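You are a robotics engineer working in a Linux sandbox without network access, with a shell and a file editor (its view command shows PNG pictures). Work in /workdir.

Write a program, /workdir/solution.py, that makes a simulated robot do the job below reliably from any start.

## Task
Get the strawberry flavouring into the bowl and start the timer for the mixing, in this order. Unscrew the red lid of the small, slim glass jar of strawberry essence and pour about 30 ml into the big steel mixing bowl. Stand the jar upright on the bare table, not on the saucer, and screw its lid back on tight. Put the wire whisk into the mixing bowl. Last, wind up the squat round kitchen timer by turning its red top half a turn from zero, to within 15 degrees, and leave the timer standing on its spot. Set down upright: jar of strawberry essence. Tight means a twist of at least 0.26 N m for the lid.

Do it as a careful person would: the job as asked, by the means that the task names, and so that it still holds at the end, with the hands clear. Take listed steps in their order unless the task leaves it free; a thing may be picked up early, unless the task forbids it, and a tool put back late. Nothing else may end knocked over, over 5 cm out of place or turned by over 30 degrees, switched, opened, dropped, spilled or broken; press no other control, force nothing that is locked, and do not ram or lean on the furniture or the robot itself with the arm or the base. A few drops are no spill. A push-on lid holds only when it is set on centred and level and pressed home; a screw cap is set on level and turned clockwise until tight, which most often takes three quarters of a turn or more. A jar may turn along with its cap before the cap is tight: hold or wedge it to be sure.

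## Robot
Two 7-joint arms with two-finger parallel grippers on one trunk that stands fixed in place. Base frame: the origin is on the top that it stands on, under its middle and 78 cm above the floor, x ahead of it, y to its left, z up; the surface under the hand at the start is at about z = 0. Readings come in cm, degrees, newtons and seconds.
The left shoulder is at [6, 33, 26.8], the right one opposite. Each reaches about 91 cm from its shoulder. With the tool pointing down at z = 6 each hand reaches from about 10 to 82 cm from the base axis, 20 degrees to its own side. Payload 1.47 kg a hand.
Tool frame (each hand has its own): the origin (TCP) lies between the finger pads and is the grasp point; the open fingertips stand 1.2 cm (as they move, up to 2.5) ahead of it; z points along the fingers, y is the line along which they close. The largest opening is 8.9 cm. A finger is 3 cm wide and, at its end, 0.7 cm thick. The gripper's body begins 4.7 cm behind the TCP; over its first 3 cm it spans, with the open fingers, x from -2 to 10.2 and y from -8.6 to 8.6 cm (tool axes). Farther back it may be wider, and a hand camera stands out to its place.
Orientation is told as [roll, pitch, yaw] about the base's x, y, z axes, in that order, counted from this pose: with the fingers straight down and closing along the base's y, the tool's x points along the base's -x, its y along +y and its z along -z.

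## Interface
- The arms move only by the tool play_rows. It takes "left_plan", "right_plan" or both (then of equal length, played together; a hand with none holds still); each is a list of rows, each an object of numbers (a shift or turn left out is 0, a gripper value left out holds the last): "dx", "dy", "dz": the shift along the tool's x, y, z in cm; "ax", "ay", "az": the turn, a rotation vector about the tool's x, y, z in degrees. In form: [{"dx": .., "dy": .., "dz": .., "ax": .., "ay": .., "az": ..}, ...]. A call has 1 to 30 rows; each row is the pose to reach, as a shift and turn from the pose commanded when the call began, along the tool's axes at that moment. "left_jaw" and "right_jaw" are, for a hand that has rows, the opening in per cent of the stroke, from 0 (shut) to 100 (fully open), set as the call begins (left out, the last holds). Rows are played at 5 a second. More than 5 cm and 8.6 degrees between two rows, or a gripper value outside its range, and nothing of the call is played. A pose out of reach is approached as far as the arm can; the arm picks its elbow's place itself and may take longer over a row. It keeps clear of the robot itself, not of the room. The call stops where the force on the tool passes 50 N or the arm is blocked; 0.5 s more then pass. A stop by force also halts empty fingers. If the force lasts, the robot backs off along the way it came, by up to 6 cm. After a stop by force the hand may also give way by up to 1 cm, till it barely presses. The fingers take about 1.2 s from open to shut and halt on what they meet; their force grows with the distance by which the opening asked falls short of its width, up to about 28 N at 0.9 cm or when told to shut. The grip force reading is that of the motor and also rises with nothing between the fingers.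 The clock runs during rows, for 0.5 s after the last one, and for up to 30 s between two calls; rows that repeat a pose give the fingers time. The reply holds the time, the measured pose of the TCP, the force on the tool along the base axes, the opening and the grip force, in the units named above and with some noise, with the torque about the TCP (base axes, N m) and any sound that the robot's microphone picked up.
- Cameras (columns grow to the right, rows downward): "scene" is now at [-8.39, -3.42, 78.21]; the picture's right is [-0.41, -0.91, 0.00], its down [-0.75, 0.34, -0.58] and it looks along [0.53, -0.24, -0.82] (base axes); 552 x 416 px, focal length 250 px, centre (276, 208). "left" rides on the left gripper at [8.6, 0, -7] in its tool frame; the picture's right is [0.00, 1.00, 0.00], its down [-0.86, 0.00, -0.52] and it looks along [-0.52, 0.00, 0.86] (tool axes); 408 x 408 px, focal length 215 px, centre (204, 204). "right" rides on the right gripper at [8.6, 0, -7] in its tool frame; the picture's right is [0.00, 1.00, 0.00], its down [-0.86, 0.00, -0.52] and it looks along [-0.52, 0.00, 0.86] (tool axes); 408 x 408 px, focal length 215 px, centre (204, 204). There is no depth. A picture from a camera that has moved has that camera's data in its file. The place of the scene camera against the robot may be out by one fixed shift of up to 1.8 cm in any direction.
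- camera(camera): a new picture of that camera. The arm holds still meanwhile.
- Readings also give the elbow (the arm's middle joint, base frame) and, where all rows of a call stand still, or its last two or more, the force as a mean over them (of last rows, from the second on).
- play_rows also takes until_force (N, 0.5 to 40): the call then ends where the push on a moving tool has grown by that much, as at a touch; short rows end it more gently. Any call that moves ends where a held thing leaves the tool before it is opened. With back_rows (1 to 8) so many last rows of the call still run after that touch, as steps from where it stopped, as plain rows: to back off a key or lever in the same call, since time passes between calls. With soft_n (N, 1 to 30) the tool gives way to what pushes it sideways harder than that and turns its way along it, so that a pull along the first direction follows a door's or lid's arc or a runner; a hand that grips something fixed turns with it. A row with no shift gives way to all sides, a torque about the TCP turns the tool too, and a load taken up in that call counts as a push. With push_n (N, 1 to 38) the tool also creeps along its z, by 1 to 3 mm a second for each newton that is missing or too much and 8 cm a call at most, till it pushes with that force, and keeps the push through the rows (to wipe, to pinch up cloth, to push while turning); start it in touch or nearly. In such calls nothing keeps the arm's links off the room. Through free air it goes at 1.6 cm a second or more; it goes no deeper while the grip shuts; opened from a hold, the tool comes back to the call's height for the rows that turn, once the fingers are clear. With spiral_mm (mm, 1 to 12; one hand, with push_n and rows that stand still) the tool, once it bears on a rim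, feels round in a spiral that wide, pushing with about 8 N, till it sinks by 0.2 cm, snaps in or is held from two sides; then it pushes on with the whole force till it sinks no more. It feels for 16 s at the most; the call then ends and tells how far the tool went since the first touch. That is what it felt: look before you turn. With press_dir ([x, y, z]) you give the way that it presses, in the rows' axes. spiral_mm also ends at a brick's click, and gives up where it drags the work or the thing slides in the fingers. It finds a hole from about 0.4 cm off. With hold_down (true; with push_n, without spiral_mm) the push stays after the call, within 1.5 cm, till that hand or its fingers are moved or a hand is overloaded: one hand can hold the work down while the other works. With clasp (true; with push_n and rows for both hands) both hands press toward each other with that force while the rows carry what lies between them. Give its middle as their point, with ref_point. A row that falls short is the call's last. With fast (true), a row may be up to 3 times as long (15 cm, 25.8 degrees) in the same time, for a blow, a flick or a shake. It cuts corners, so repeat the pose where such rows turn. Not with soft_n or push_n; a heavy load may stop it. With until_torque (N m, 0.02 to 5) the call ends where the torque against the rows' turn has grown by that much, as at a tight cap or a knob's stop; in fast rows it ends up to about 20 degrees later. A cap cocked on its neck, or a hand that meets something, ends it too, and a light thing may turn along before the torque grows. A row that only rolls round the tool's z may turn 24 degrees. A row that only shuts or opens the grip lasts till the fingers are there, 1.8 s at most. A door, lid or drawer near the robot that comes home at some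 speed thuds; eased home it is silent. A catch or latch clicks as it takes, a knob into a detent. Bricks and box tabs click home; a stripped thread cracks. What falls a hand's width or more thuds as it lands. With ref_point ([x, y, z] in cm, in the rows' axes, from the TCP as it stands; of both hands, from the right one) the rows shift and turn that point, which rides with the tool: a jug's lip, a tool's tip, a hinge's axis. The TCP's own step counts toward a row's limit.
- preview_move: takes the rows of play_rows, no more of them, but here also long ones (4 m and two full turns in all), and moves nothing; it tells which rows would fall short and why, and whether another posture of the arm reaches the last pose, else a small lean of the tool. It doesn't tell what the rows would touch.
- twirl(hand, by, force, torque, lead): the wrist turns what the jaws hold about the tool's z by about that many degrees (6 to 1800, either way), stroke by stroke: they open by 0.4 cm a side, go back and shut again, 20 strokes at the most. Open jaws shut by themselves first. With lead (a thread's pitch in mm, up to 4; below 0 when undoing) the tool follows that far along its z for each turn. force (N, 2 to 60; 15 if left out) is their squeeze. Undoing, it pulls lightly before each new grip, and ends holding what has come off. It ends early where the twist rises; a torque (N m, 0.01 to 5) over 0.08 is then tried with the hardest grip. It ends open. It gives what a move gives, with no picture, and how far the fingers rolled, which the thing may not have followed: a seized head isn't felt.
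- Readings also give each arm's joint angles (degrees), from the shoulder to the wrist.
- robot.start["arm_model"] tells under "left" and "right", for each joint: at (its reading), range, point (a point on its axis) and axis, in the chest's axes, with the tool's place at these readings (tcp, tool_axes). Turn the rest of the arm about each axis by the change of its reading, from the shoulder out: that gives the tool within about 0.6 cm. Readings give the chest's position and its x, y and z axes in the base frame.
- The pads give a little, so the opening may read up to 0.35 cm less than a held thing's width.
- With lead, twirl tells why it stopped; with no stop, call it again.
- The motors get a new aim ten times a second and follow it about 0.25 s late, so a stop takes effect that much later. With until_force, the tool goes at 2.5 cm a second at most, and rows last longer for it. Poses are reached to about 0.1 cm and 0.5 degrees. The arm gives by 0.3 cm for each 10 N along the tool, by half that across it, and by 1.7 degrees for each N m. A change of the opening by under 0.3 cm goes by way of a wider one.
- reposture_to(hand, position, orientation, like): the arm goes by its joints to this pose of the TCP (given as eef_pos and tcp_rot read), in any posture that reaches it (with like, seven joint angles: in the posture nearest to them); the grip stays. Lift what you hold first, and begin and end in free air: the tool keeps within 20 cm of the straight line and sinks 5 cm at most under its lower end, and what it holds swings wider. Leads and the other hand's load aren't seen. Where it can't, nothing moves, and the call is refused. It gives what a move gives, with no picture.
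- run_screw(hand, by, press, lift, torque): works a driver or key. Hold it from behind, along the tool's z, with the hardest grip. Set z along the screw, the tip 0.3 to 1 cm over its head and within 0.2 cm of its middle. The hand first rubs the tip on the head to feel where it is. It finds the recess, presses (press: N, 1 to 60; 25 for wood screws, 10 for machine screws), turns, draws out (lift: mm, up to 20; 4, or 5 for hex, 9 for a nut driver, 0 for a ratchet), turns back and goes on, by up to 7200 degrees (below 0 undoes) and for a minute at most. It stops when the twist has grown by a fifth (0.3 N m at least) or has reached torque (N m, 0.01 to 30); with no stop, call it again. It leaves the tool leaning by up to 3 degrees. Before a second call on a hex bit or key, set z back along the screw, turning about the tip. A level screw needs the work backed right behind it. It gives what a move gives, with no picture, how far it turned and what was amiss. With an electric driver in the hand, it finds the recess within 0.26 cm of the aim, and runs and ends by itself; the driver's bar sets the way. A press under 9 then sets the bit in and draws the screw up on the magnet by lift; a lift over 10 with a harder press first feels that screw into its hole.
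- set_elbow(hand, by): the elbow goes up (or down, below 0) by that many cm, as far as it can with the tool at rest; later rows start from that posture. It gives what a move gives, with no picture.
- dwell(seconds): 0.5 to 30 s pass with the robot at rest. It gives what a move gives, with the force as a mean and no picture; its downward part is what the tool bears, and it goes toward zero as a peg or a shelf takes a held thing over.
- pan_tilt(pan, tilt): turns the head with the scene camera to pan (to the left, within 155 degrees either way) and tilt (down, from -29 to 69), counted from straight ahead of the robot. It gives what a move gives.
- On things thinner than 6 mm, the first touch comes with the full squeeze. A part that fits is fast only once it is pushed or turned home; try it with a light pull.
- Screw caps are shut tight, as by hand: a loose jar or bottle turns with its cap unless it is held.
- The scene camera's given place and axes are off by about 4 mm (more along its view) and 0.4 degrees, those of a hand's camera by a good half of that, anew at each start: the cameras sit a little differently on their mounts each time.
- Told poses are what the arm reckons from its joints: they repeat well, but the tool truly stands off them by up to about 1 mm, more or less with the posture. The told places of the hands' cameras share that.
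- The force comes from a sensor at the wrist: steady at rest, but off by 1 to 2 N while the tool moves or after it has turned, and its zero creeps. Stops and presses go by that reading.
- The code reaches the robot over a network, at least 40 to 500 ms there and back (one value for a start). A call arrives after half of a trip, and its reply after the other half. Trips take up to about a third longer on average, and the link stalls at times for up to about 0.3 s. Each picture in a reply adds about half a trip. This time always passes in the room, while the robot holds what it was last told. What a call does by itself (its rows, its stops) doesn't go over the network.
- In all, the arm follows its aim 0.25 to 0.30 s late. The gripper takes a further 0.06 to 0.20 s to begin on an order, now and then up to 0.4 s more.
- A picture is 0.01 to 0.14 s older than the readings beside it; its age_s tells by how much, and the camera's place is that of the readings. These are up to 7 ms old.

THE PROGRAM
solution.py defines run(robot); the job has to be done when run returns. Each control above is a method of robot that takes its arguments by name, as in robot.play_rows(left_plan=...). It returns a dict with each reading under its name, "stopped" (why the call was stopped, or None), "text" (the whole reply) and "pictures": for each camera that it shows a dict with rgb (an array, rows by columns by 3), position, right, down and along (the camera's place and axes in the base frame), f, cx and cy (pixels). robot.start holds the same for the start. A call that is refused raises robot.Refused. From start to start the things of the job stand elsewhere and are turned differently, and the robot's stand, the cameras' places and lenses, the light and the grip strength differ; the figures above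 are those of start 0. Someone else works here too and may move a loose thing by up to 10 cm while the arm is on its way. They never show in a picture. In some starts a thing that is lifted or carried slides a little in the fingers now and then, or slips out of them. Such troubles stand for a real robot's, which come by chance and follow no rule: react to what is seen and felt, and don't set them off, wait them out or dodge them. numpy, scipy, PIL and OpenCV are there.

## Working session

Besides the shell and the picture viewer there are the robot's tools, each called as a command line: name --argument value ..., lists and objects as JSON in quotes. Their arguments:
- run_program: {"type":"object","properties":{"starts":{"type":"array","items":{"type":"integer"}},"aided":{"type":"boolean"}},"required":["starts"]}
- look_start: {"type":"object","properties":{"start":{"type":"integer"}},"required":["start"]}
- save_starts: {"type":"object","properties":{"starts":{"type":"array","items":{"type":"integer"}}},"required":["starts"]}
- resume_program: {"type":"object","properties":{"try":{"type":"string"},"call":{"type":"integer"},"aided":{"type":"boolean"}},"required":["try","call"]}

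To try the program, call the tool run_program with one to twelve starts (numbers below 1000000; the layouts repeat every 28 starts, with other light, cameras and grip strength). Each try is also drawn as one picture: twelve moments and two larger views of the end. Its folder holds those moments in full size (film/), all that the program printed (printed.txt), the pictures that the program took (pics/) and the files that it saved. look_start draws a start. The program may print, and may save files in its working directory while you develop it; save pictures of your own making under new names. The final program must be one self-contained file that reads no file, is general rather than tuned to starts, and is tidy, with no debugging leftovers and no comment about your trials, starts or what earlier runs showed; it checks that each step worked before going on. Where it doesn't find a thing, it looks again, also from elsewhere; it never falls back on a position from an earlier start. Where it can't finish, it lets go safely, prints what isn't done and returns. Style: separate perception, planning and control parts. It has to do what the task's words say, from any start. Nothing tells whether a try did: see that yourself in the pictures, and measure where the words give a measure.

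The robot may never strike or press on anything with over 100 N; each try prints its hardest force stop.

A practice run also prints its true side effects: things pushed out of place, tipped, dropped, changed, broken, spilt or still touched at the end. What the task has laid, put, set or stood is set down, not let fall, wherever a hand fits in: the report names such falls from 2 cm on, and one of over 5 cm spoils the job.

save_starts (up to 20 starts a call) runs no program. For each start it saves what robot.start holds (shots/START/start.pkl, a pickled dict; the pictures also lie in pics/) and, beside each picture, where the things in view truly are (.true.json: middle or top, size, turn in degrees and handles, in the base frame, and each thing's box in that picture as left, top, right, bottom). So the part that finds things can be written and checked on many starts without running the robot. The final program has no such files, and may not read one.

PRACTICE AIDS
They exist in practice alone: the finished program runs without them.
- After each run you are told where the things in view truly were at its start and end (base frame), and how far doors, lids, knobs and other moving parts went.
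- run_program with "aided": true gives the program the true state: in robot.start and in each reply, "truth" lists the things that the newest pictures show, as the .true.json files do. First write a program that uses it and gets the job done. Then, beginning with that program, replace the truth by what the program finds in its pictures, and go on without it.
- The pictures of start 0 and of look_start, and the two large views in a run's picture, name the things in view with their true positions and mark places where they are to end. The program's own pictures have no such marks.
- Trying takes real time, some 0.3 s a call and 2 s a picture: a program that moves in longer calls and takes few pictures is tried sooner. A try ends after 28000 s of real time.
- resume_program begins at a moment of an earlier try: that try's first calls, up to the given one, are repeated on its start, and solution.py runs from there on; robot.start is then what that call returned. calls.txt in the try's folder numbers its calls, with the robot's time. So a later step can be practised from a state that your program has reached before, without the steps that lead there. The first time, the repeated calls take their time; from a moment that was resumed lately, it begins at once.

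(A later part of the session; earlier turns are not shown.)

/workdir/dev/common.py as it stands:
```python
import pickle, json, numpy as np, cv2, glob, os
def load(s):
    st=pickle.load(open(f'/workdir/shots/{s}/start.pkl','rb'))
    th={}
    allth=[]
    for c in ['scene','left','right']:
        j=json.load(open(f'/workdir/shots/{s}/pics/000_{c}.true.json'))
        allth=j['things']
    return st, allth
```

View /tmp/m.png

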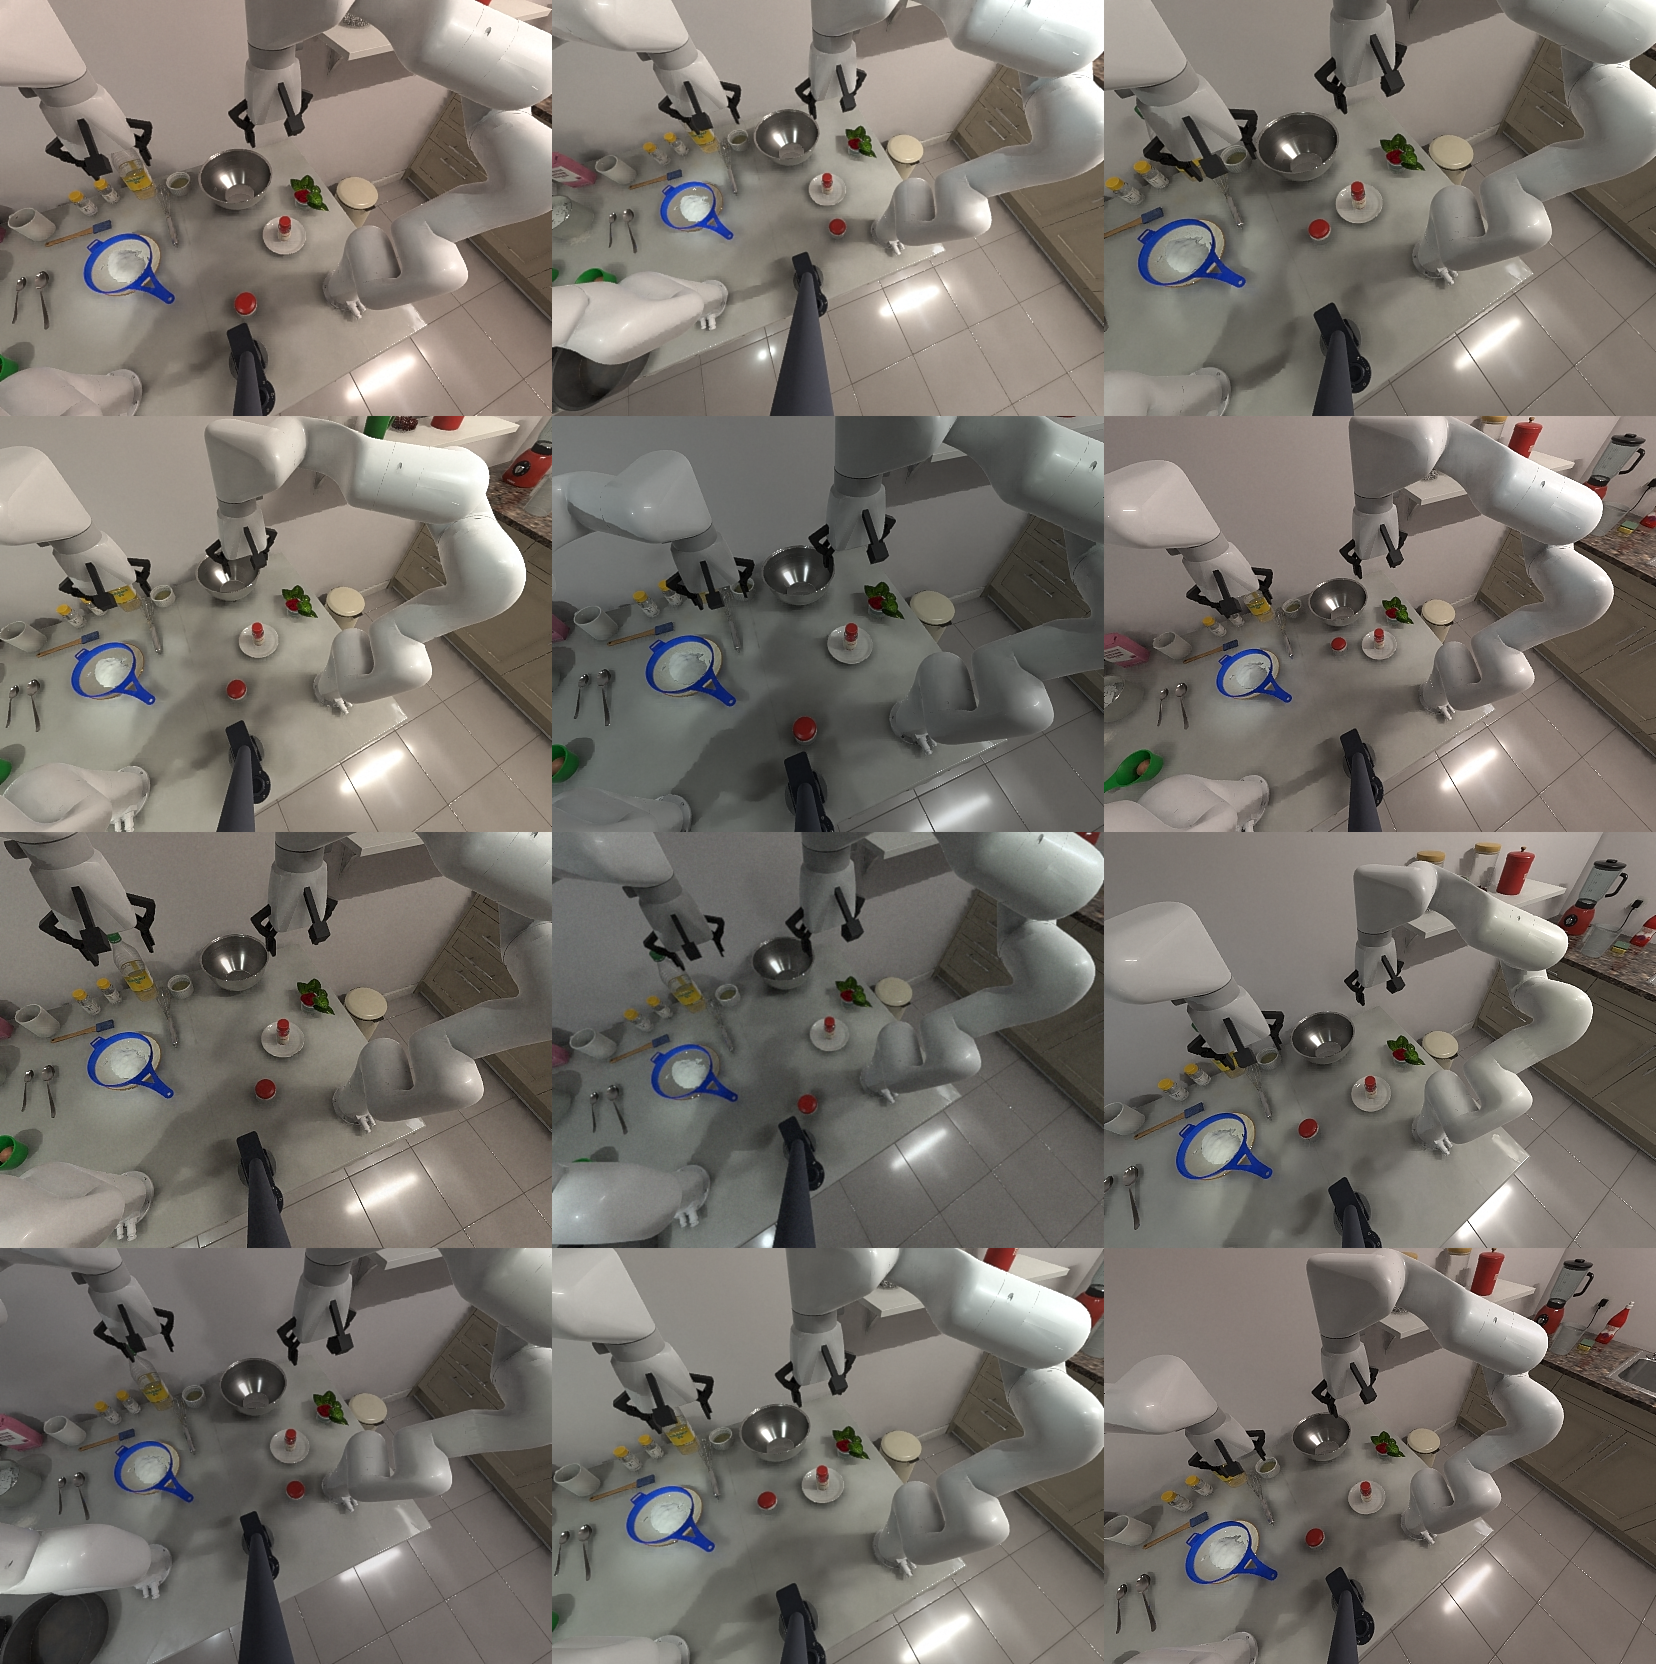

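```bash
cd /workdir; python3 -c "
import sys; sys.path.insert(0,'dev')
from common import *
ims=[]
for s in [2,5]:
    st,th=load(s)
    ims.append(np.hstack([cv2.resize(st['pictures'][c]['rgb'],None,fx=2,fy=2,interpolation=cv2.INTER_CUBIC) for c in ('right','left')]))
cv2.imwrite('/tmp/m.png',np.vstack(ims)[...,::-1])
"
```

```text
(no output)
```

View /tmp/m.png

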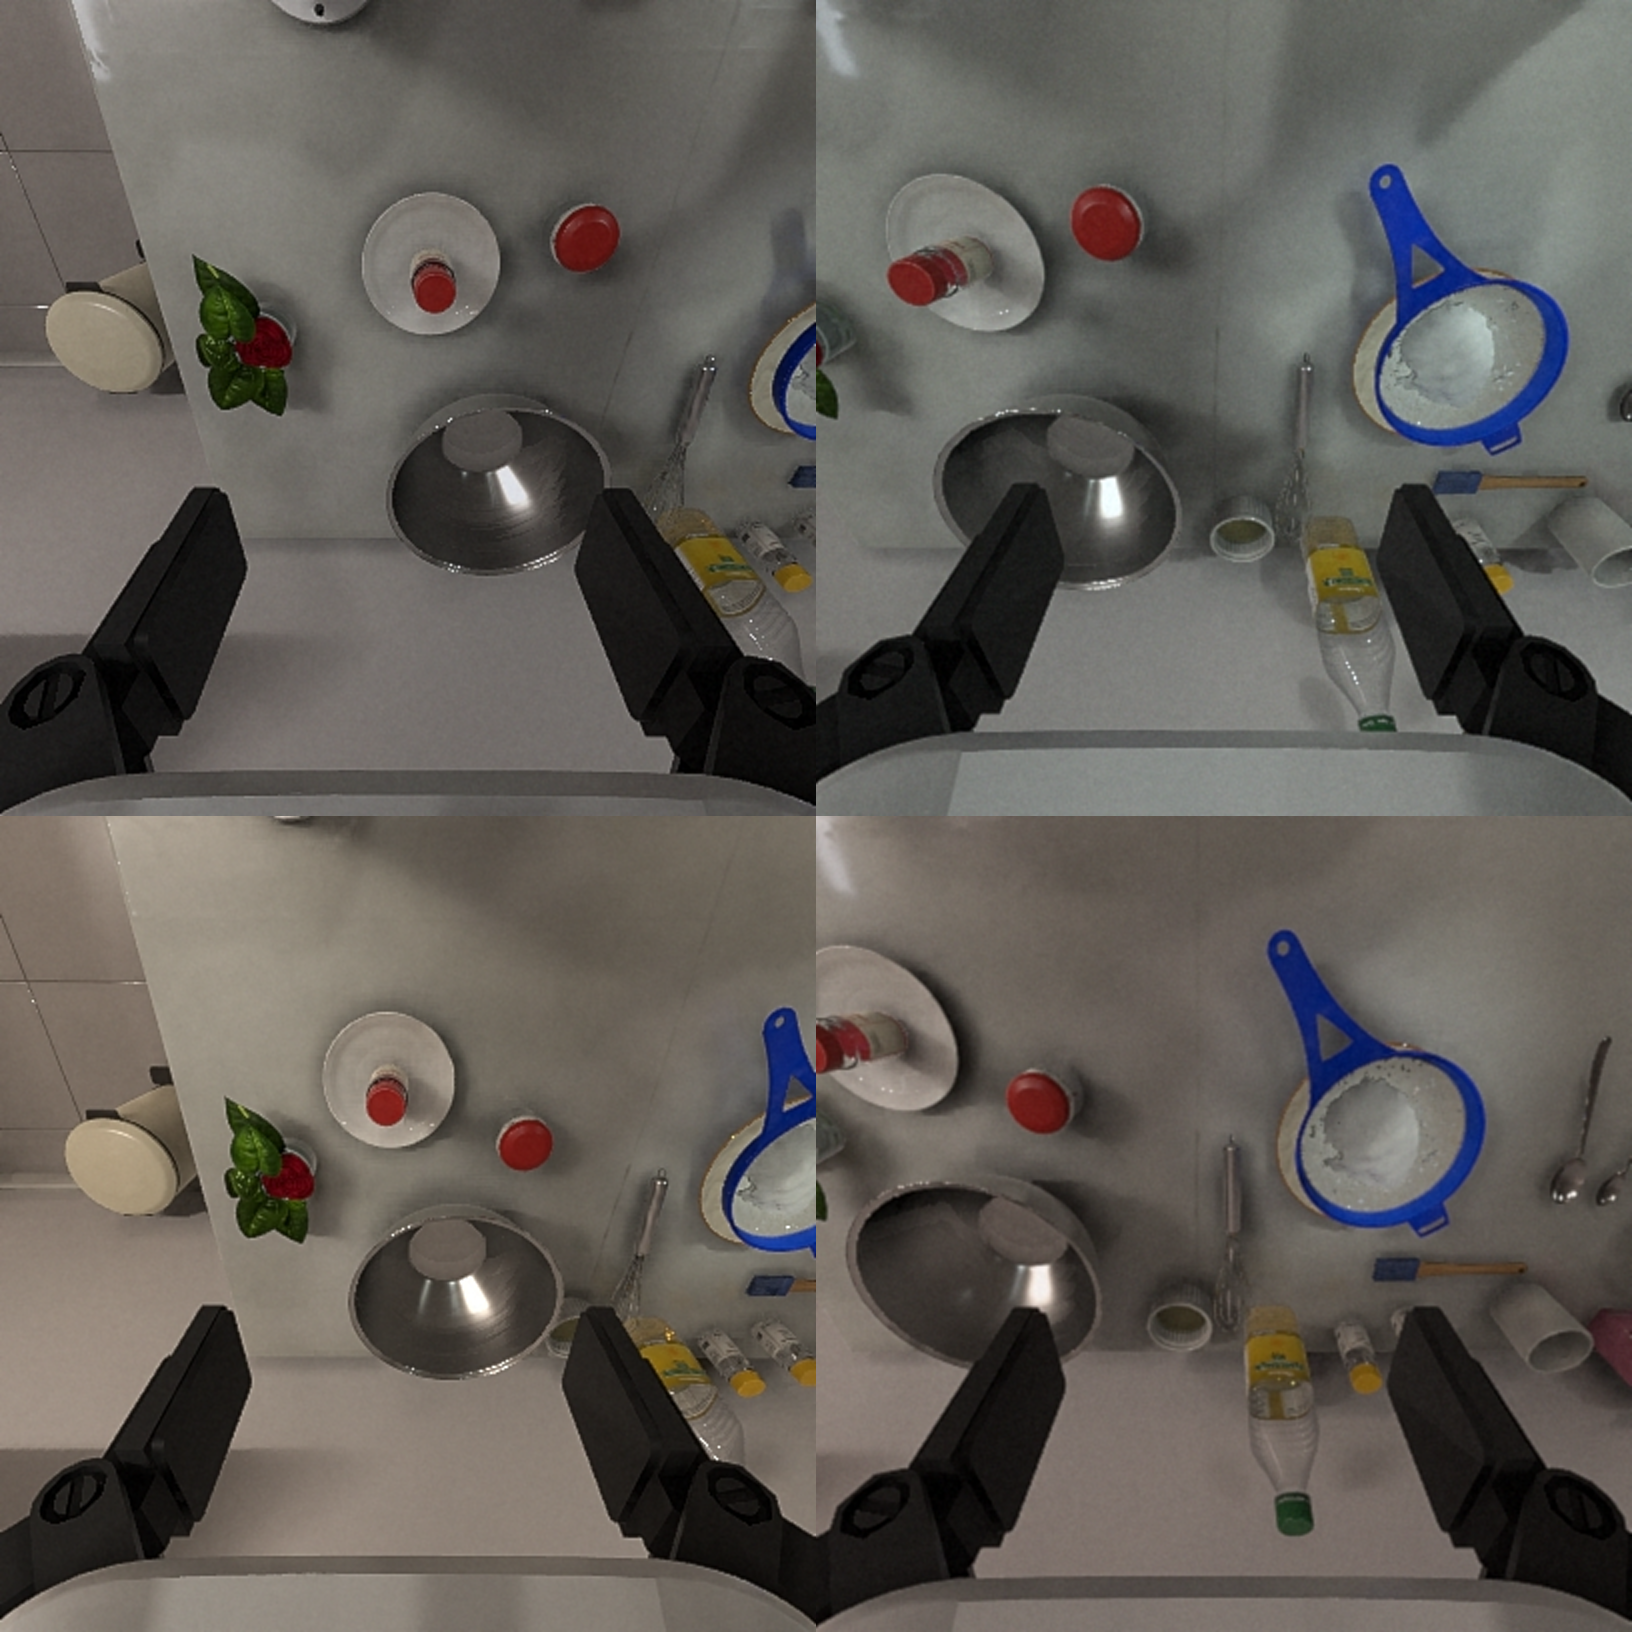

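```bash
cd /workdir; cat > dev/base.py <<'E'
import math, json
import numpy as np, cv2
from scipy.spatial.transform import Rotation as Rot
R0=np.diag([-1.,1.,-1.])
def rpy2R(rpy): return Rot.from_euler('xyz',rpy,degrees=True).as_matrix()@R0
def R2rpy(R): return Rot.from_matrix(R@R0).as_euler('xyz',degrees=True)
def rv(v): return Rot.from_rotvec(np.asarray(v,float),degrees=True).as_matrix()
def logR(R): return Rot.from_matrix(R).as_rotvec(degrees=True)
def Rz(a): return rv([0,0,a])
def down(yaw=0): return Rz(yaw)@R0
def side(heading,pitch=0):
    h,p=np.radians([heading,pitch])
    z=np.array([np.cos(h)*np.cos(p),np.sin(h)*np.cos(p),-np.sin(p)])
    y=np.array([np.sin(h),-np.cos(h),0.])
    return np.column_stack([np.cross(y,z),y,z])
class Bot:
    def __init__(s,robot):
        s.r=robot; s.last=robot.start; s.n=0
    def call(s,name,**k):
        r=getattr(s.r,name)(**k); s.n+=1
        if 'left_eef_pos' in r: s.last=r
        if r.get('stopped'): print('  STOP',s.n,name,r['stopped'])
        return r
    def pose(s,h): return np.array(s.last[h+'_eef_pos'],float),rpy2R(s.last[h+'_tcp_rot'])
    def rows(s,h,wps,step=3.,turn=7.):
        p0,Q0=s.pose(h); out=[]; p,Q=p0,Q0
        for p1,Q1 in wps:
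            p1=np.asarray(p1,float); Q1=Q if Q1 is None else Q1
            w=logR(Q.T@Q1)
            n=max(1,int(math.ceil(max(np.linalg.norm(p1-p)/step,np.linalg.norm(w)/turn))))
            for i in range(1,n+1):
                out.append((p+(p1-p)*i/n,Q@rv(w*i/n)))
            p,Q=p1,Q1
        return out
    def rel(s,h,poses):
        p0,Q0=s.pose(h)
        return [dict(zip(('dx','dy','dz','ax','ay','az'),map(float,[*(Q0.T@(p-p0)),*logR(Q0.T@Q)]))) for p,Q in poses]
    def move(s,h,wps,step=3.,turn=7.,jaw=None,hold=0,**k):
        poses=s.rows(h,wps,step,turn); poses+=poses[-1:]*hold
        while poses:
            a={h+'_plan':s.rel(h,poses[:24])}; poses=poses[24:]
            if jaw is not None: a[h+'_jaw']=jaw
            r=s.call('play_rows',**a,**k)
            if r['stopped']: break
        return r
    def jaw(s,h,v,n=1):
        return s.call('play_rows',**{h+'_plan':[{}]*n,h+'_jaw':v})
    def pic(s,c):
        return s.call('camera',camera=c)['pictures'][c]
    def show(s,h,tag=''):
        l=s.last; print(tag,s.n,'t',l['time'],h,l[h+'_eef_pos'],l[h+'_tcp_rot'],'F',l[h+'_wrist_force'],'M',l[h+'_moment'],'w',l[h+'_gripper_width'],l[h+'_grasp_force'],'q',l[h+'_joint angles'])
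def truth(r,name,near=None):
    c=[t for t in r.get('truth',[]) if t['name']==name]
    if near is not None: c.sort(key=lambda t:np.linalg.norm(np.array(t['centre'][:2])-near[:2]))
    return c[0] if c else None
E
cat > dev/x1.py <<'E'
def run(robot):
    b=Bot(robot)
    print(type(robot.start['truth']), robot.start['truth'])
    jar=np.array(truth(robot.start,'jar of strawberry essence')['centre'])
    dial=np.array(truth(robot.start,'dial')['centre'])
    wh=np.array(truth(robot.start,'whisk')['handles'][0])
    r=b.move('right',[([jar[0]+1,jar[1],24],down(0))]); print(r['text'], r.keys(), list(r['pictures'].keys()))
    r=b.call('camera',camera='right'); print(r['text'])
    b.move('left',[([wh[0]+3,wh[1],20],down(0))]); b.pic('left')
    b.move('left',[([wh[0],wh[1],8],down(0))]); b.pic('left')
    b.move('left',[([35,25,35],down(0))])
    b.move('right',[([jar[0]+1,jar[1],14],down(0))]); b.pic('right')
    b.move('right',[([jar[0],jar[1],24],down(0)),([dial[0],dial[1],22],down(0))]); b.pic('right')
    b.move('right',[([dial[0],dial[1],10],down(0))]); b.pic('right')
    r=b.call('dwell',seconds=1); print(r['text'])
    r=b.call('preview_move',right_plan=[{'dx':-60.,'dz':-10.}]); print(r['text'],r.keys())
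    b.move('right',[([dial[0],dial[1],25],down(0))])
    r=b.call('pan_tilt',pan=0,tilt=69); print(r['text'],list(r['pictures'].keys()))
E
cat dev/base.py dev/x1.py > solution.py
```

```text
(no output)
```

run_program --starts '[2]' --aided true

```text
start 2: the program ran to its end; ended at 22 s after 17 calls; force stops 0; side effects: none; picture: runs/003_start2/film.png
truly, at the start (base frame, cm): jar of strawberry essence middle [32.7, -23.0, 5.6], turned -90.0 degrees; steel mixing bowl middle [56.7, -15.0, 6.3], turned -90.0 degrees; work table top [32.0, 20.0, 0.0], turned -90.0 degrees; whisk middle [57.6, 12.2, 2.7], turned 0.0 degrees; dial middle [29.1, -8.0, 4.8], turned to 0.0 degrees (shut 0.0, open 355.0); lid middle [32.7, -23.0, 10.1], turned -90.0 degrees; kitchen timer middle [29.1, -8.0, 1.7], turned 120.0 degrees; rose middle [39.8, -41.2, 4.0], turned -90.0 degrees; saucer middle [32.7, -23.0, 1.0], turned -90.0 degrees; leafy cutting middle [39.9, -44.3, 4.3], turned -90.0 degrees
truly, at the end (base frame, cm): jar of strawberry essence middle [32.7, -23.0, 5.6], turned -90.0 degrees; steel mixing bowl middle [56.7, -15.0, 6.3], turned -90.0 degrees; work table top [32.0, 20.0, 0.0], turned -90.0 degrees; whisk middle [57.6, 12.2, 2.7], turned 0.0 degrees; dial middle [29.1, -8.0, 4.8], turned to 0.0 degrees (shut 0.0, open 355.0); lid middle [32.7, -23.0, 10.1], turned -90.0 degrees; kitchen timer middle [29.1, -8.0, 1.7], turned 120.0 degrees; saucer middle [32.7, -23.0, 1.0], turned -90.0 degrees; sieve middle [39.3, 25.6, 2.7], turned -146.0 degrees; glass plate middle [43.9, 27.4, 1.1], turned -90.0 degrees; rose middle [39.8, -41.2, 4.0], turned -90.0 degrees; leafy cutting middle [39.9, -44.3, 4.3], turned -90.0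 degrees; small glass middle [40.0, -42.0, 2.3], turned -90.0 degrees; spoon middle [42.7, 51.5, 0.9], turned 6.0 degrees
truly, parts that move: dial turns from 0 (shut) to 355 (open) degrees: 0 at the start, 0 to 0 on the way, 0 at the end
rasp_force: 0.1
right_joint angles: [60.8, -43.6, -33.0, 145.6, -22.9, 74.5, -137.8]
right_elbow: [0.21, -49.2, 51.13]
right joints allow a turn about the tool's z of: [360.0, -90.0]
chest position: [0.01, 0.0, 26.8]
chest axes: [[1.0, 0.0, 0.0], [0.0, 1.0, 0.0], [0.0, 0.0, 1.0]]
head pan, tilt: [-31.2, 60.0] dict_keys(['stopped', 'text', 'time', 'left_eef_pos', 'left_tcp_rot', 'left_wrist_force', 'left_moment', 'left_gripper_width', 'left_grasp_force', 'left_joint angles', 'left_elbow', 'right_eef_pos', 'right_tcp_rot', 'right_wrist_force', 'right_moment', 'right_gripper_width', 'right_grasp_force', 'right_joint angles', 'right_elbow', "right joints allow a turn about the tool's z of", 'chest position', 'chest axes', 'head pan, tilt', 'truth', 'pictures']) []
taken
time: 18.7
left_eef_pos: [35.0, 25.02, 35.0]
left_tcp_rot: [-0.1, 0.0, 0.1]
left_wrist_force: [0.1, 0.0, -0.1]
left_mean force: [0.1, -0.02, -0.1]
left_moment: [0.0, 0.01, 0.0]
left_gripper_width: 8.89
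left_grasp_force: 0.0
left_joint angles: [66.0, -44.0, -32.4, 126.5, -21.8, 92.5, -139.4]
left_elbow: [1.59, 49.79, 51.01]
right_eef_pos: [29.13, -8.05, 10.06]
right_tcp_rot: [0.1, -0.2, 0.0]
right_wrist_force: [0.0, 0.1, 0.1]
right_mean force: [-0.01, 0.11, -0.01]
right_moment: [-0.01, 0.0, 0.0]
right_gripper_width: 8.89
right_grasp_force: 0.0
right_joint angles: [73.7, -13.9, -27.5, 153.4, -10.2, 39.2, -125.1]
right_elbow: [7.59, -36.08, 56.38]
chest position: [0.01, 0.0, 26.8]
chest axes: [[1.0, 0.0, 0.0], [0.0, 1.0, 0.0], [0.0, 0.0, 1.0]]
head pan, tilt: [-31.2, 60.0]
right hand would fall short: row 1 (row 1: the arm is stretched; short by 17.2 cm and 0.0 degrees; no clear posture reaches the last pose from here) dict_keys(['stopped', 'text', 'right hand would fall short', 'truth', 'pictures'])
time: 22.1
left_eef_pos: [35.0, 25.02, 35.0]
left_tcp_rot: [-0.1, 0.0, 0.1]
left_wrist_force: [0.1, 0.1, -0.1]
left_moment: [-0.01, 0.01, 0.0]
left_gripper_width: 8.89
left_grasp_force: 0.0
left_joint angles: [66.0, -44.0, -32.4, 126.4, -21.8, 92.5, -139.4]
left_elbow: [1.59, 49.79, 51.01]
right_eef_pos: [29.14, -7.92, 24.91]
right_tcp_rot: [0.1, 0.3, 0.0]
right_wrist_force: [-0.2, 0.1, -0.2]
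right_moment: [-0.02, -0.03, 0.0]
right_gripper_width: 8.89
right_grasp_force: 0.0
right_joint angles: [74.0, -28.4, -23.1, 138.0, -11.2, 68.9, -122.5]
right_elbow: [5.3, -42.9, 54.91]
chest position: [0.01, 0.0, 26.8]
chest axes: [[1.0, 0.0, 0.0], [0.0, 1.0, 0.0], [0.0, 0.0, 1.0]]
head pan, tilt: [0.0, 68.7] []
```

```bash
cd /workdir; ls runs/003_start2 runs/003_start2/pics; cat runs/003_start2/calls.txt | cut -c1-200; cat > dev/mont.py <<'E'
import sys,cv2,numpy as np
# usage: mont.py cols scale files...
cols=int(sys.argv[1]); sc=float(sys.argv[2]); fs=sys.argv[3:]
ims=[]
for f in fs:
    im=cv2.imread(f); im=cv2.resize(im,None,fx=sc,fy=sc,interpolation=cv2.INTER_CUBIC if sc>1 else cv2.INTER_AREA)
    cv2.putText(im,'/'.join(f.split('/')[-3::2])[:-4] if len(f.split('/'))>2 else f,(3,14),0,0.45,(0,255,255),1); ims.append(im)
H=max(i.shape[0] for i in ims); W=max(i.shape[1] for i in ims)
ims=[cv2.copyMakeBorder(i,0,H-i.shape[0],0,W-i.shape[1],0) for i in ims]
while len(ims)%cols: ims.append(np.zeros_like(ims[0]))
cv2.imwrite('/tmp/m.png',np.vstack([np.hstack(ims[i:i+cols]) for i in range(0,len(ims),cols)]))
E
python3 dev/mont.py 3 1.4 $(ls runs/003_start2/pics/*.png | grep -v 000_)
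```

```text
runs/003_start2:
calls.txt
film
film.png
pics
printed.txt
solution.py

runs/003_start2/pics:
000_left.json
000_left.png
000_right.json
000_right.png
000_scene.json
000_scene.png
002_right.json
002_right.png
005_left.json
005_left.png
007_left.json
007_left.png
011_right.json
011_right.png
013_right.json
013_right.png
016_right.json
016_right.png
1 2.0 s play_rows
2 2.2 s camera
3 5.2 s play_rows
4 5.3 s camera
5 7.1 s play_rows
6 7.2 s camera
7 10.4 s play_rows
8 11.9 s play_rows
9 12.1 s camera
10 15.0 s play_rows
11 15.1 s camera
12 16.9 s play_rows
13 17.0 s camera
14 18.7 s dwell
15 18.9 s preview_move
16 20.6 s play_rows
17 22.1 s pan_tilt
```

View /tmp/m.png

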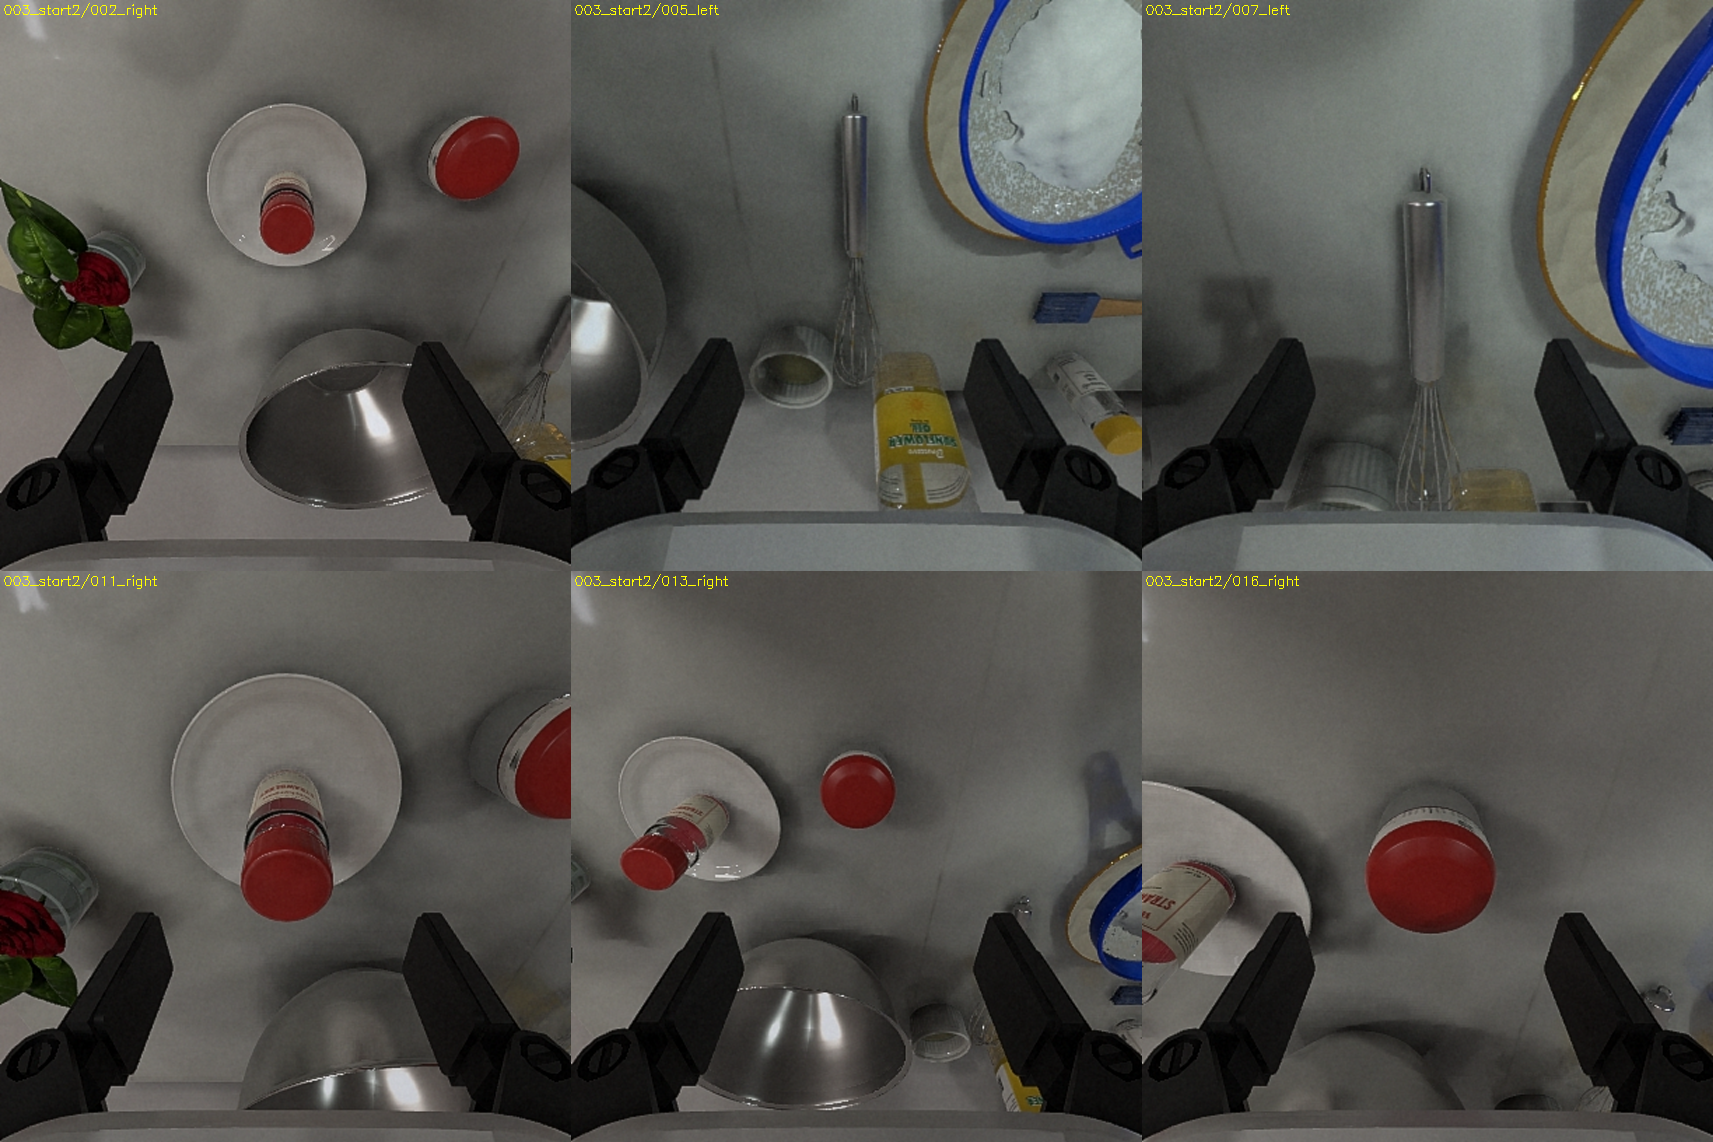

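```bash
cd /workdir; cat > dev/kin.py <<'E'
class Kin:
    def __init__(s,model,chest):
        s.q0=np.array(model['at'],float); s.rng=np.array(model['range'],float)
        s.pt=np.array(model['point'],float)+chest
        s.ax=np.array(model['axis'],float); s.ax/=np.linalg.norm(s.ax,axis=1)[:,None]
        s.tcp=np.array(model['tcp'],float)+chest
        u,_,v=np.linalg.svd(np.array(model['tool_axes'],float).T); s.R=u@v
        s.K=[np.array([[0,-a[2],a[1]],[a[2],0,-a[0]],[-a[1],a[0],0]]) for a in s.ax]
        s.K2=[k@k for k in s.K]
    def fk(s,q):
        R=np.eye(3); t=np.zeros(3); P=np.empty((7,3)); A=np.empty((7,3))
        for i,a in enumerate(np.radians(q-s.q0)):
            P[i]=R@s.pt[i]+t; A[i]=R@s.ax[i]
            R=R@(np.eye(3)+math.sin(a)*s.K[i]+(1-math.cos(a))*s.K2[i])
            t=P[i]-R@s.pt[i]
        return R@s.tcp+t,R@s.R,P,A
    def ik(s,p,R,q,bias=None,it=60):
        q=np.array(q,float)
        for k in range(it):
            p1,R1,P,A=s.fk(q)
            e=np.r_[p-p1,20*np.radians(logR(R@R1.T))]
            n=np.linalg.norm(e)
            if n<0.02 and (bias is None or k>15): break
            if n>10: e*=10/n
            J=np.vstack([np.cross(A,p1-P).T,20*A.T])
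            Ji=J.T@np.linalg.inv(J@J.T+1.0*np.eye(6))
            dq=np.degrees(Ji@e)
            if bias is not None and k<=15: dq+=(np.eye(7)-Ji@J)@(0.3*(bias-q))
            q=np.clip(q+dq,s.rng[:,0]+3,s.rng[:,1]-3)
        return q,n
E
cat > /tmp/t.py <<'E'
import sys; sys.path.insert(0,'/workdir/dev')
from common import *
exec(open('/workdir/dev/base.py').read()); exec(open('/workdir/dev/kin.py').read())
np.set_printoptions(precision=0,suppress=True,linewidth=200)
st,th=load(0)
K={h:Kin(st['arm_model'][h],np.array(st['chest position'])) for h in('left','right')}
print(K['right'].fk(np.array([73.7, -13.9, -27.5, 153.4, -10.2, 39.2, -125.1]))[:2])
rng=np.random.default_rng(0)
for h,p,hd in [('right',[30,-5,4.5],90),('right',[30,-5,4.5],60),('right',[40,0,4.5],45),('right',[20,0,4.5],100),('right',[20,0,4.5],135),('right',[58,-18,22],70),('right',[58,-18,22],45)]:
    print(h,p,hd); sols=[]
    for i in range(40):
        q,e=K[h].ik(np.array(p,float),side(hd,10),rng.uniform(K[h].rng[:,0],K[h].rng[:,1]))
        if e<0.1:
            _,_,P,A=K[h].fk(q)
            if P[4][2]>p[2]+4 and P[3][2]>30: sols.append(np.r_[q,P[3],P[4]])
    sols.sort(key=lambda x:-x[9])
    for x in sols[:6]: print('   ',x[:7],'elbow',x[7:10],'W',x[10:])
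E
python3 /tmp/t.py
```

```text
(array([29., -8., 10.]), array([[-1.,  0.,  0.],
       [ 0.,  1.,  0.],
       [-0.,  0., -1.]]))
right [30, -5, 4.5] 90
right [30, -5, 4.5] 60
    [  83.   32.  -34.  173.  171.  102. -166.] elbow [ 11. -14.  49.] W [ 17. -24.  16.]
    [  86.   33.  -35.  173.  172.  102. -164.] elbow [ 10. -14.  49.] W [ 17. -24.  16.]
    [  86.   33.  -35.  173.  172.  102. -164.] elbow [ 10. -14.  49.] W [ 17. -24.  16.]
    [-57.  62.  51. 164. 129.  51. 131.] elbow [ 24. -54.  38.] W [ 23. -28.  14.]
    [ 137.   67.  -41.  170. -146.   90. -121.] elbow [-13. -11.  35.] W [ 13. -22.  13.]
right [40, 0, 4.5] 45
    [ 165.  -41. -136.  154.  163.   76.  152.] elbow [ 28. -35.  46.] W [ 26. -19.  15.]
    [ 141.  -65. -125.  152.  154.   66.  128.] elbow [ 30. -47.  37.] W [ 28. -21.  13.]
    [ -48.  -73.  124.  152. -154.   64. -119.] elbow [-10.  -9.  32.] W [ 19. -12.  12.]
right [20, 0, 4.5] 100
    [ 172.  -31. -147.  160.  105.   66.  170.] elbow [ 25. -33.  50.] W [ 25. -22.  16.]
    [ -90.  -41.  131.  164.  126.  111. -172.] elbow [ 10. -11.  47.] W [ 23. -23.  16.]
    [ 102.   51.  -55.  165.  136.  121. -164.] elbow [ 5. -8. 43.] W [ 22. -23.  16.]
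    [ 111.   61.  -56.  166.  148.  128. -155.] elbow [ 1. -6. 39.] W [ 21. -23.  16.]
    [ 118.   70.  -54.  167.  163.  133. -143.] elbow [-4. -6. 34.] W [ 20. -24.  15.]
right [20, 0, 4.5] 135
    [-160.  -33. -172.  138.   70.   79. -170.] elbow [ 25. -25.  49.] W [ 35. -17.  16.]
    [ -30.   53.   53.  142.   41.   49. -151.] elbow [ 30. -42.  42.] W [ 34. -19.  15.]
    [ 150.  -54. -127.  142.   41.   49. -151.] elbow [ 30. -42.  42.] W [ 34. -19.  15.]
    [ -45.   73.   60.  145.   10.   39. -128.] elbow [ 30. -50.  33.] W [ 32. -21.  13.]
right [58, -18, 22] 70
    [  48.   27.  -61.  128.  105.   94. -138.] elbow [ 20. -25.  52.] W [ 45. -38.  32.]
    [ -68.   32.   69.  127.   76.   49. -138.] elbow [ 17. -47.  50.] W [ 45. -38.  32.]
    [ -78.   62.   85.  131.   44.   24. -121.] elbow [ 16. -57.  40.] W [ 44. -38.  30.]
    [ -80.   73.   87.  133.   22.   18. -105.] elbow [ 16. -60.  35.] W [ 43. -38.  28.]
    [ 100.  -73.  -93.  133.   21.   18. -104.] elbow [ 16. -60.  35.] W [ 43. -38.  28.]
    [  65.   84.  -91.  133.  156.  136. -107.] elbow [23. -9. 30.] W [ 43. -38.  28.]
right [58, -18, 22] 45
    [-158.   -3.  160.  141.  126.   56. -150.] elbow [ 12. -32.  56.] W [ 39. -32.  33.]
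    [ -79.   35.   87.  137.  123.   29. -172.] elbow [ 14. -49.  51.] W [ 41. -34.  34.]
    [101. -51. -90. 134. 129.  16. 172.] elbow [ 16. -54.  45.] W [ 42. -35.  34.]
    [-77.  76.  87. 125. 172.   2. 108.] elbow [ 17. -60.  34.] W [ 46. -40.  29.]
```

```bash
cd /workdir; cat > /tmp/t.py <<'E'
import sys; sys.path.insert(0,'/workdir/dev')
from common import *
exec(open('/workdir/dev/base.py').read()); exec(open('/workdir/dev/kin.py').read())
np.set_printoptions(precision=0,suppress=True,linewidth=200)
st,th=load(0)
K={h:Kin(st['arm_model'][h],np.array(st['chest position'])) for h in('left','right')}
rng=np.random.default_rng(0)
for h,p,hd in [('left',[30,-8,4.5],-90),('left',[40,-5,4.5],-75),('left',[40,-5,4.5],-50),('left',[20,-10,4.5],-100),('left',[20,-10,4.5],-120),('left',[20,5,4.5],-135),('left',[62,-20,22],-70),('left',[62,-20,22],-45)]:
    print(h,p,hd); sols=[]
    for i in range(40):
        q,e=K[h].ik(np.array(p,float),side(hd,10),rng.uniform(K[h].rng[:,0],K[h].rng[:,1]))
        if e<0.1:
            _,_,P,A=K[h].fk(q)
            if P[4][2]>p[2]+4 and P[3][2]>30: sols.append(np.r_[q,P[3],P[4]])
    sols.sort(key=lambda x:-x[9])
    for x in sols[:5]: print('   ',x[:7],'elbow',x[7:10],'W',x[10:])
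E
python3 /tmp/t.py; head -c 600 runs/003_start2/printed.txt; grep -n "allow" runs/003_start2/printed.txt
```

```text
left [30, -8, 4.5] -90
    [  57.   31.  -18.  147.  131.   84. -171.] elbow [18. 18. 49.] W [29. 15. 16.]
    [  73.   35.  -32.  148.  135.   91. -166.] elbow [14. 14. 48.] W [28. 15. 16.]
    [-13.  44.  46. 143. 117.  51. 169.] elbow [29. 35. 45.] W [31. 15. 16.]
    [ 154.  -58. -122.  141.  115.   37.  161.] elbow [32. 41. 40.] W [32. 15. 16.]
left [40, -5, 4.5] -75
    [  84.   46.  -47.  145.  152.   95. -152.] elbow [12. 10. 45.] W [31. 16. 15.]
    [  84.   46.  -47.  145.  152.   95. -152.] elbow [12. 10. 45.] W [31. 16. 15.]
    [ -75.  -69.  122.  147.  172.  104. -130.] elbow [ 3.  4. 35.] W [28. 16. 14.]
left [40, -5, 4.5] -50
    [ 154.  -59. -126.  146.  159.   65.  135.] elbow [32. 41. 39.] W [29. 16. 14.]
    [ -47.  -78.  122.  146. -157.   63. -116.] elbow [-10.   8.  30.] W [20.  9. 12.]
left [20, -10, 4.5] -100
    [ 100.   39.  -43.  153.  143.   99. -162.] elbow [ 6. 11. 47.] W [22. 13. 16.]
    [ 161.  -59. -122.  145.  117.   37.  156.] elbow [33. 38. 39.] W [27. 12. 16.]
    [ 128.   66.  -57.  156.  169.  113. -135.] elbow [-8.  8. 36.] W [19. 14. 14.]
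    [ 130.   68.  -57.  156.  172.  113. -133.] elbow [-9.  9. 35.] W [19. 14. 14.]
left [20, -10, 4.5] -120
    [-146.  -33. -172.  138.   99.   74. -171.] elbow [22. 21. 49.] W [31. 10. 16.]
    [  84.   41.  -40.  140.  113.  101. -165.] elbow [12. 11. 46.] W [30. 11. 16.]
    [ -18.   60.   59.  139.   75.   32. -169.] elbow [33. 37. 39.] W [30. 11. 16.]
left [20, 5, 4.5] -135
    [ -28.   43.   45.  145.   44.   59. -159.] elbow [28. 41. 46.] W [34. 23. 16.]
    [ -55.   72.   58.  148.    2.   45. -126.] elbow [26. 54. 33.] W [32. 26. 13.]
left [62, -20, 22] -70
    [-149.  -39. -172.   88.  122.   37. -140.] elbow [25. 21. 46.] W [49.  0. 32.]
    [-125.  -41.  156.   90.  131.   49. -131.] elbow [21. 16. 46.] W [49.  0. 31.]
    [  12.   45.   36.   86.  115.   26. -149.] elbow [28. 25. 45.] W [50.  0. 33.]
    [ -6.  81.  90.  74. 106. -13. 172.] elbow [35. 31. 31.] W [55.  2. 34.]
    [ -3.  82.  81.  61. 166. -14. 114.] elbow [35. 29. 30.] W [60.  5. 29.]
left [62, -20, 22] -45
<class 'list'> [{'name': 'jar of strawberry essence', 'centre': [32.7, -23.0, 5.6], 'size': [4.3, 4.3, 10.0], 'yaw': -90.0, 'tilt': 0, 'foot_top_z': [0.6, 10.6]}, {'name': 'steel mixing bowl', 'centre': [56.7, -15.0, 6.3], 'size': [26.0, 25.6, 12.5], 'yaw': -90.0, 'tilt': 0, 'foot_top_z': [0.0, 12.5]}, {'name': 'work table', 'top': [32.0, 20.0, 0.0], 'size': [146.0, 86.0], 'yaw': -90.0}, {'name': 'whisk', 'centre': [57.6, 12.2, 2.7], 'size': [28.9, 5.6, 5.3], 'yaw': 0.0, 'tilt': 0, 'foot_top_z': [0.0, 5.3], 'handles': [[49.6, 12.0, 1.4]]}, {'name': 'dial', 'centre': [29.1, -8.0, 4.8], 'moves':19:right joints allow a turn about the tool's z of: [360.0, -90.0]
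22:head pan, tilt: [-31.2, 60.0] dict_keys(['stopped', 'text', 'time', 'left_eef_pos', 'left_tcp_rot', 'left_wrist_force', 'left_moment', 'left_gripper_width', 'left_grasp_force', 'left_joint angles', 'left_elbow', 'right_eef_pos', 'right_tcp_rot', 'right_wrist_force', 'right_moment', 'right_gripper_width', 'right_grasp_force', 'right_joint angles', 'right_elbow', "right joints allow a turn about the tool's z of", 'chest position', 'chest axes', 'head pan, tilt', 'truth', 'pictures']) []
```

```bash
cd /workdir; cat > dev/x2.py <<'E'
def run(robot):
    np.set_printoptions(precision=1,suppress=True,linewidth=200)
    b=Bot(robot)
    K={h:Kin(robot.start['arm_model'][h],np.array(robot.start['chest position'])) for h in('left','right')}
    # fingertip reach against the table
    b.move('right',[([30,-5,30],down(0)),([30,-5,5],down(0))])
    for j in (100,70,50,44,25,0):
        b.jaw('right',j,2)
        r=b.move('right',[([30,-5,0],down(0))],step=0.3,until_force=3); b.show('right','touch %d'%j)
        b.move('right',[([30,-5,4],down(0))])
    b.jaw('right',53)
    b.move('right',[([30,-5,30],down(0)),([30,-25,40],down(0))])
    P=np.array([28,-8,22.])
    q,e=K['left'].ik(P,side(-120,10),[84,41,-40,140,113,101,-165]); print(q,e)
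    r=b.call('reposture_to',hand='left',position=list(P),orientation=list(R2rpy(side(-120,10))),like=list(q)); print(r['text'][:300]); b.show('left')
    b.jaw('left',48)
    b.move('right',[([28,-8,42],down(0))]); b.pic('scene'); b.pic('right'); b.pic('left')
    for p in (0,8,15,22):
        b.move('left',[(P,side(-120,p))]); b.show('left','pitch %d'%p)
        for psi in (90,60,30,0,-30,-60,-90,-120,-150,-180,-210,-240):
            poses=[(np.array([28,-8,42.]),down(psi/2)),(np.array([28,-8,42.]),down(psi))]+[(P+[0,0,d],down(psi)) for d in np.arange(14,3.9,-0.5)]
            rows=b.rel('right',poses)
            for x in rows[1:]: x['az']=float(-psi); x['ax']=x['ay']=0.
            r=b.call('preview_move',right_plan=rows); print(p,psi,r['text'][:260])
E
cat dev/base.py dev/kin.py dev/x2.py > solution.py
```

```text
(no output)
```

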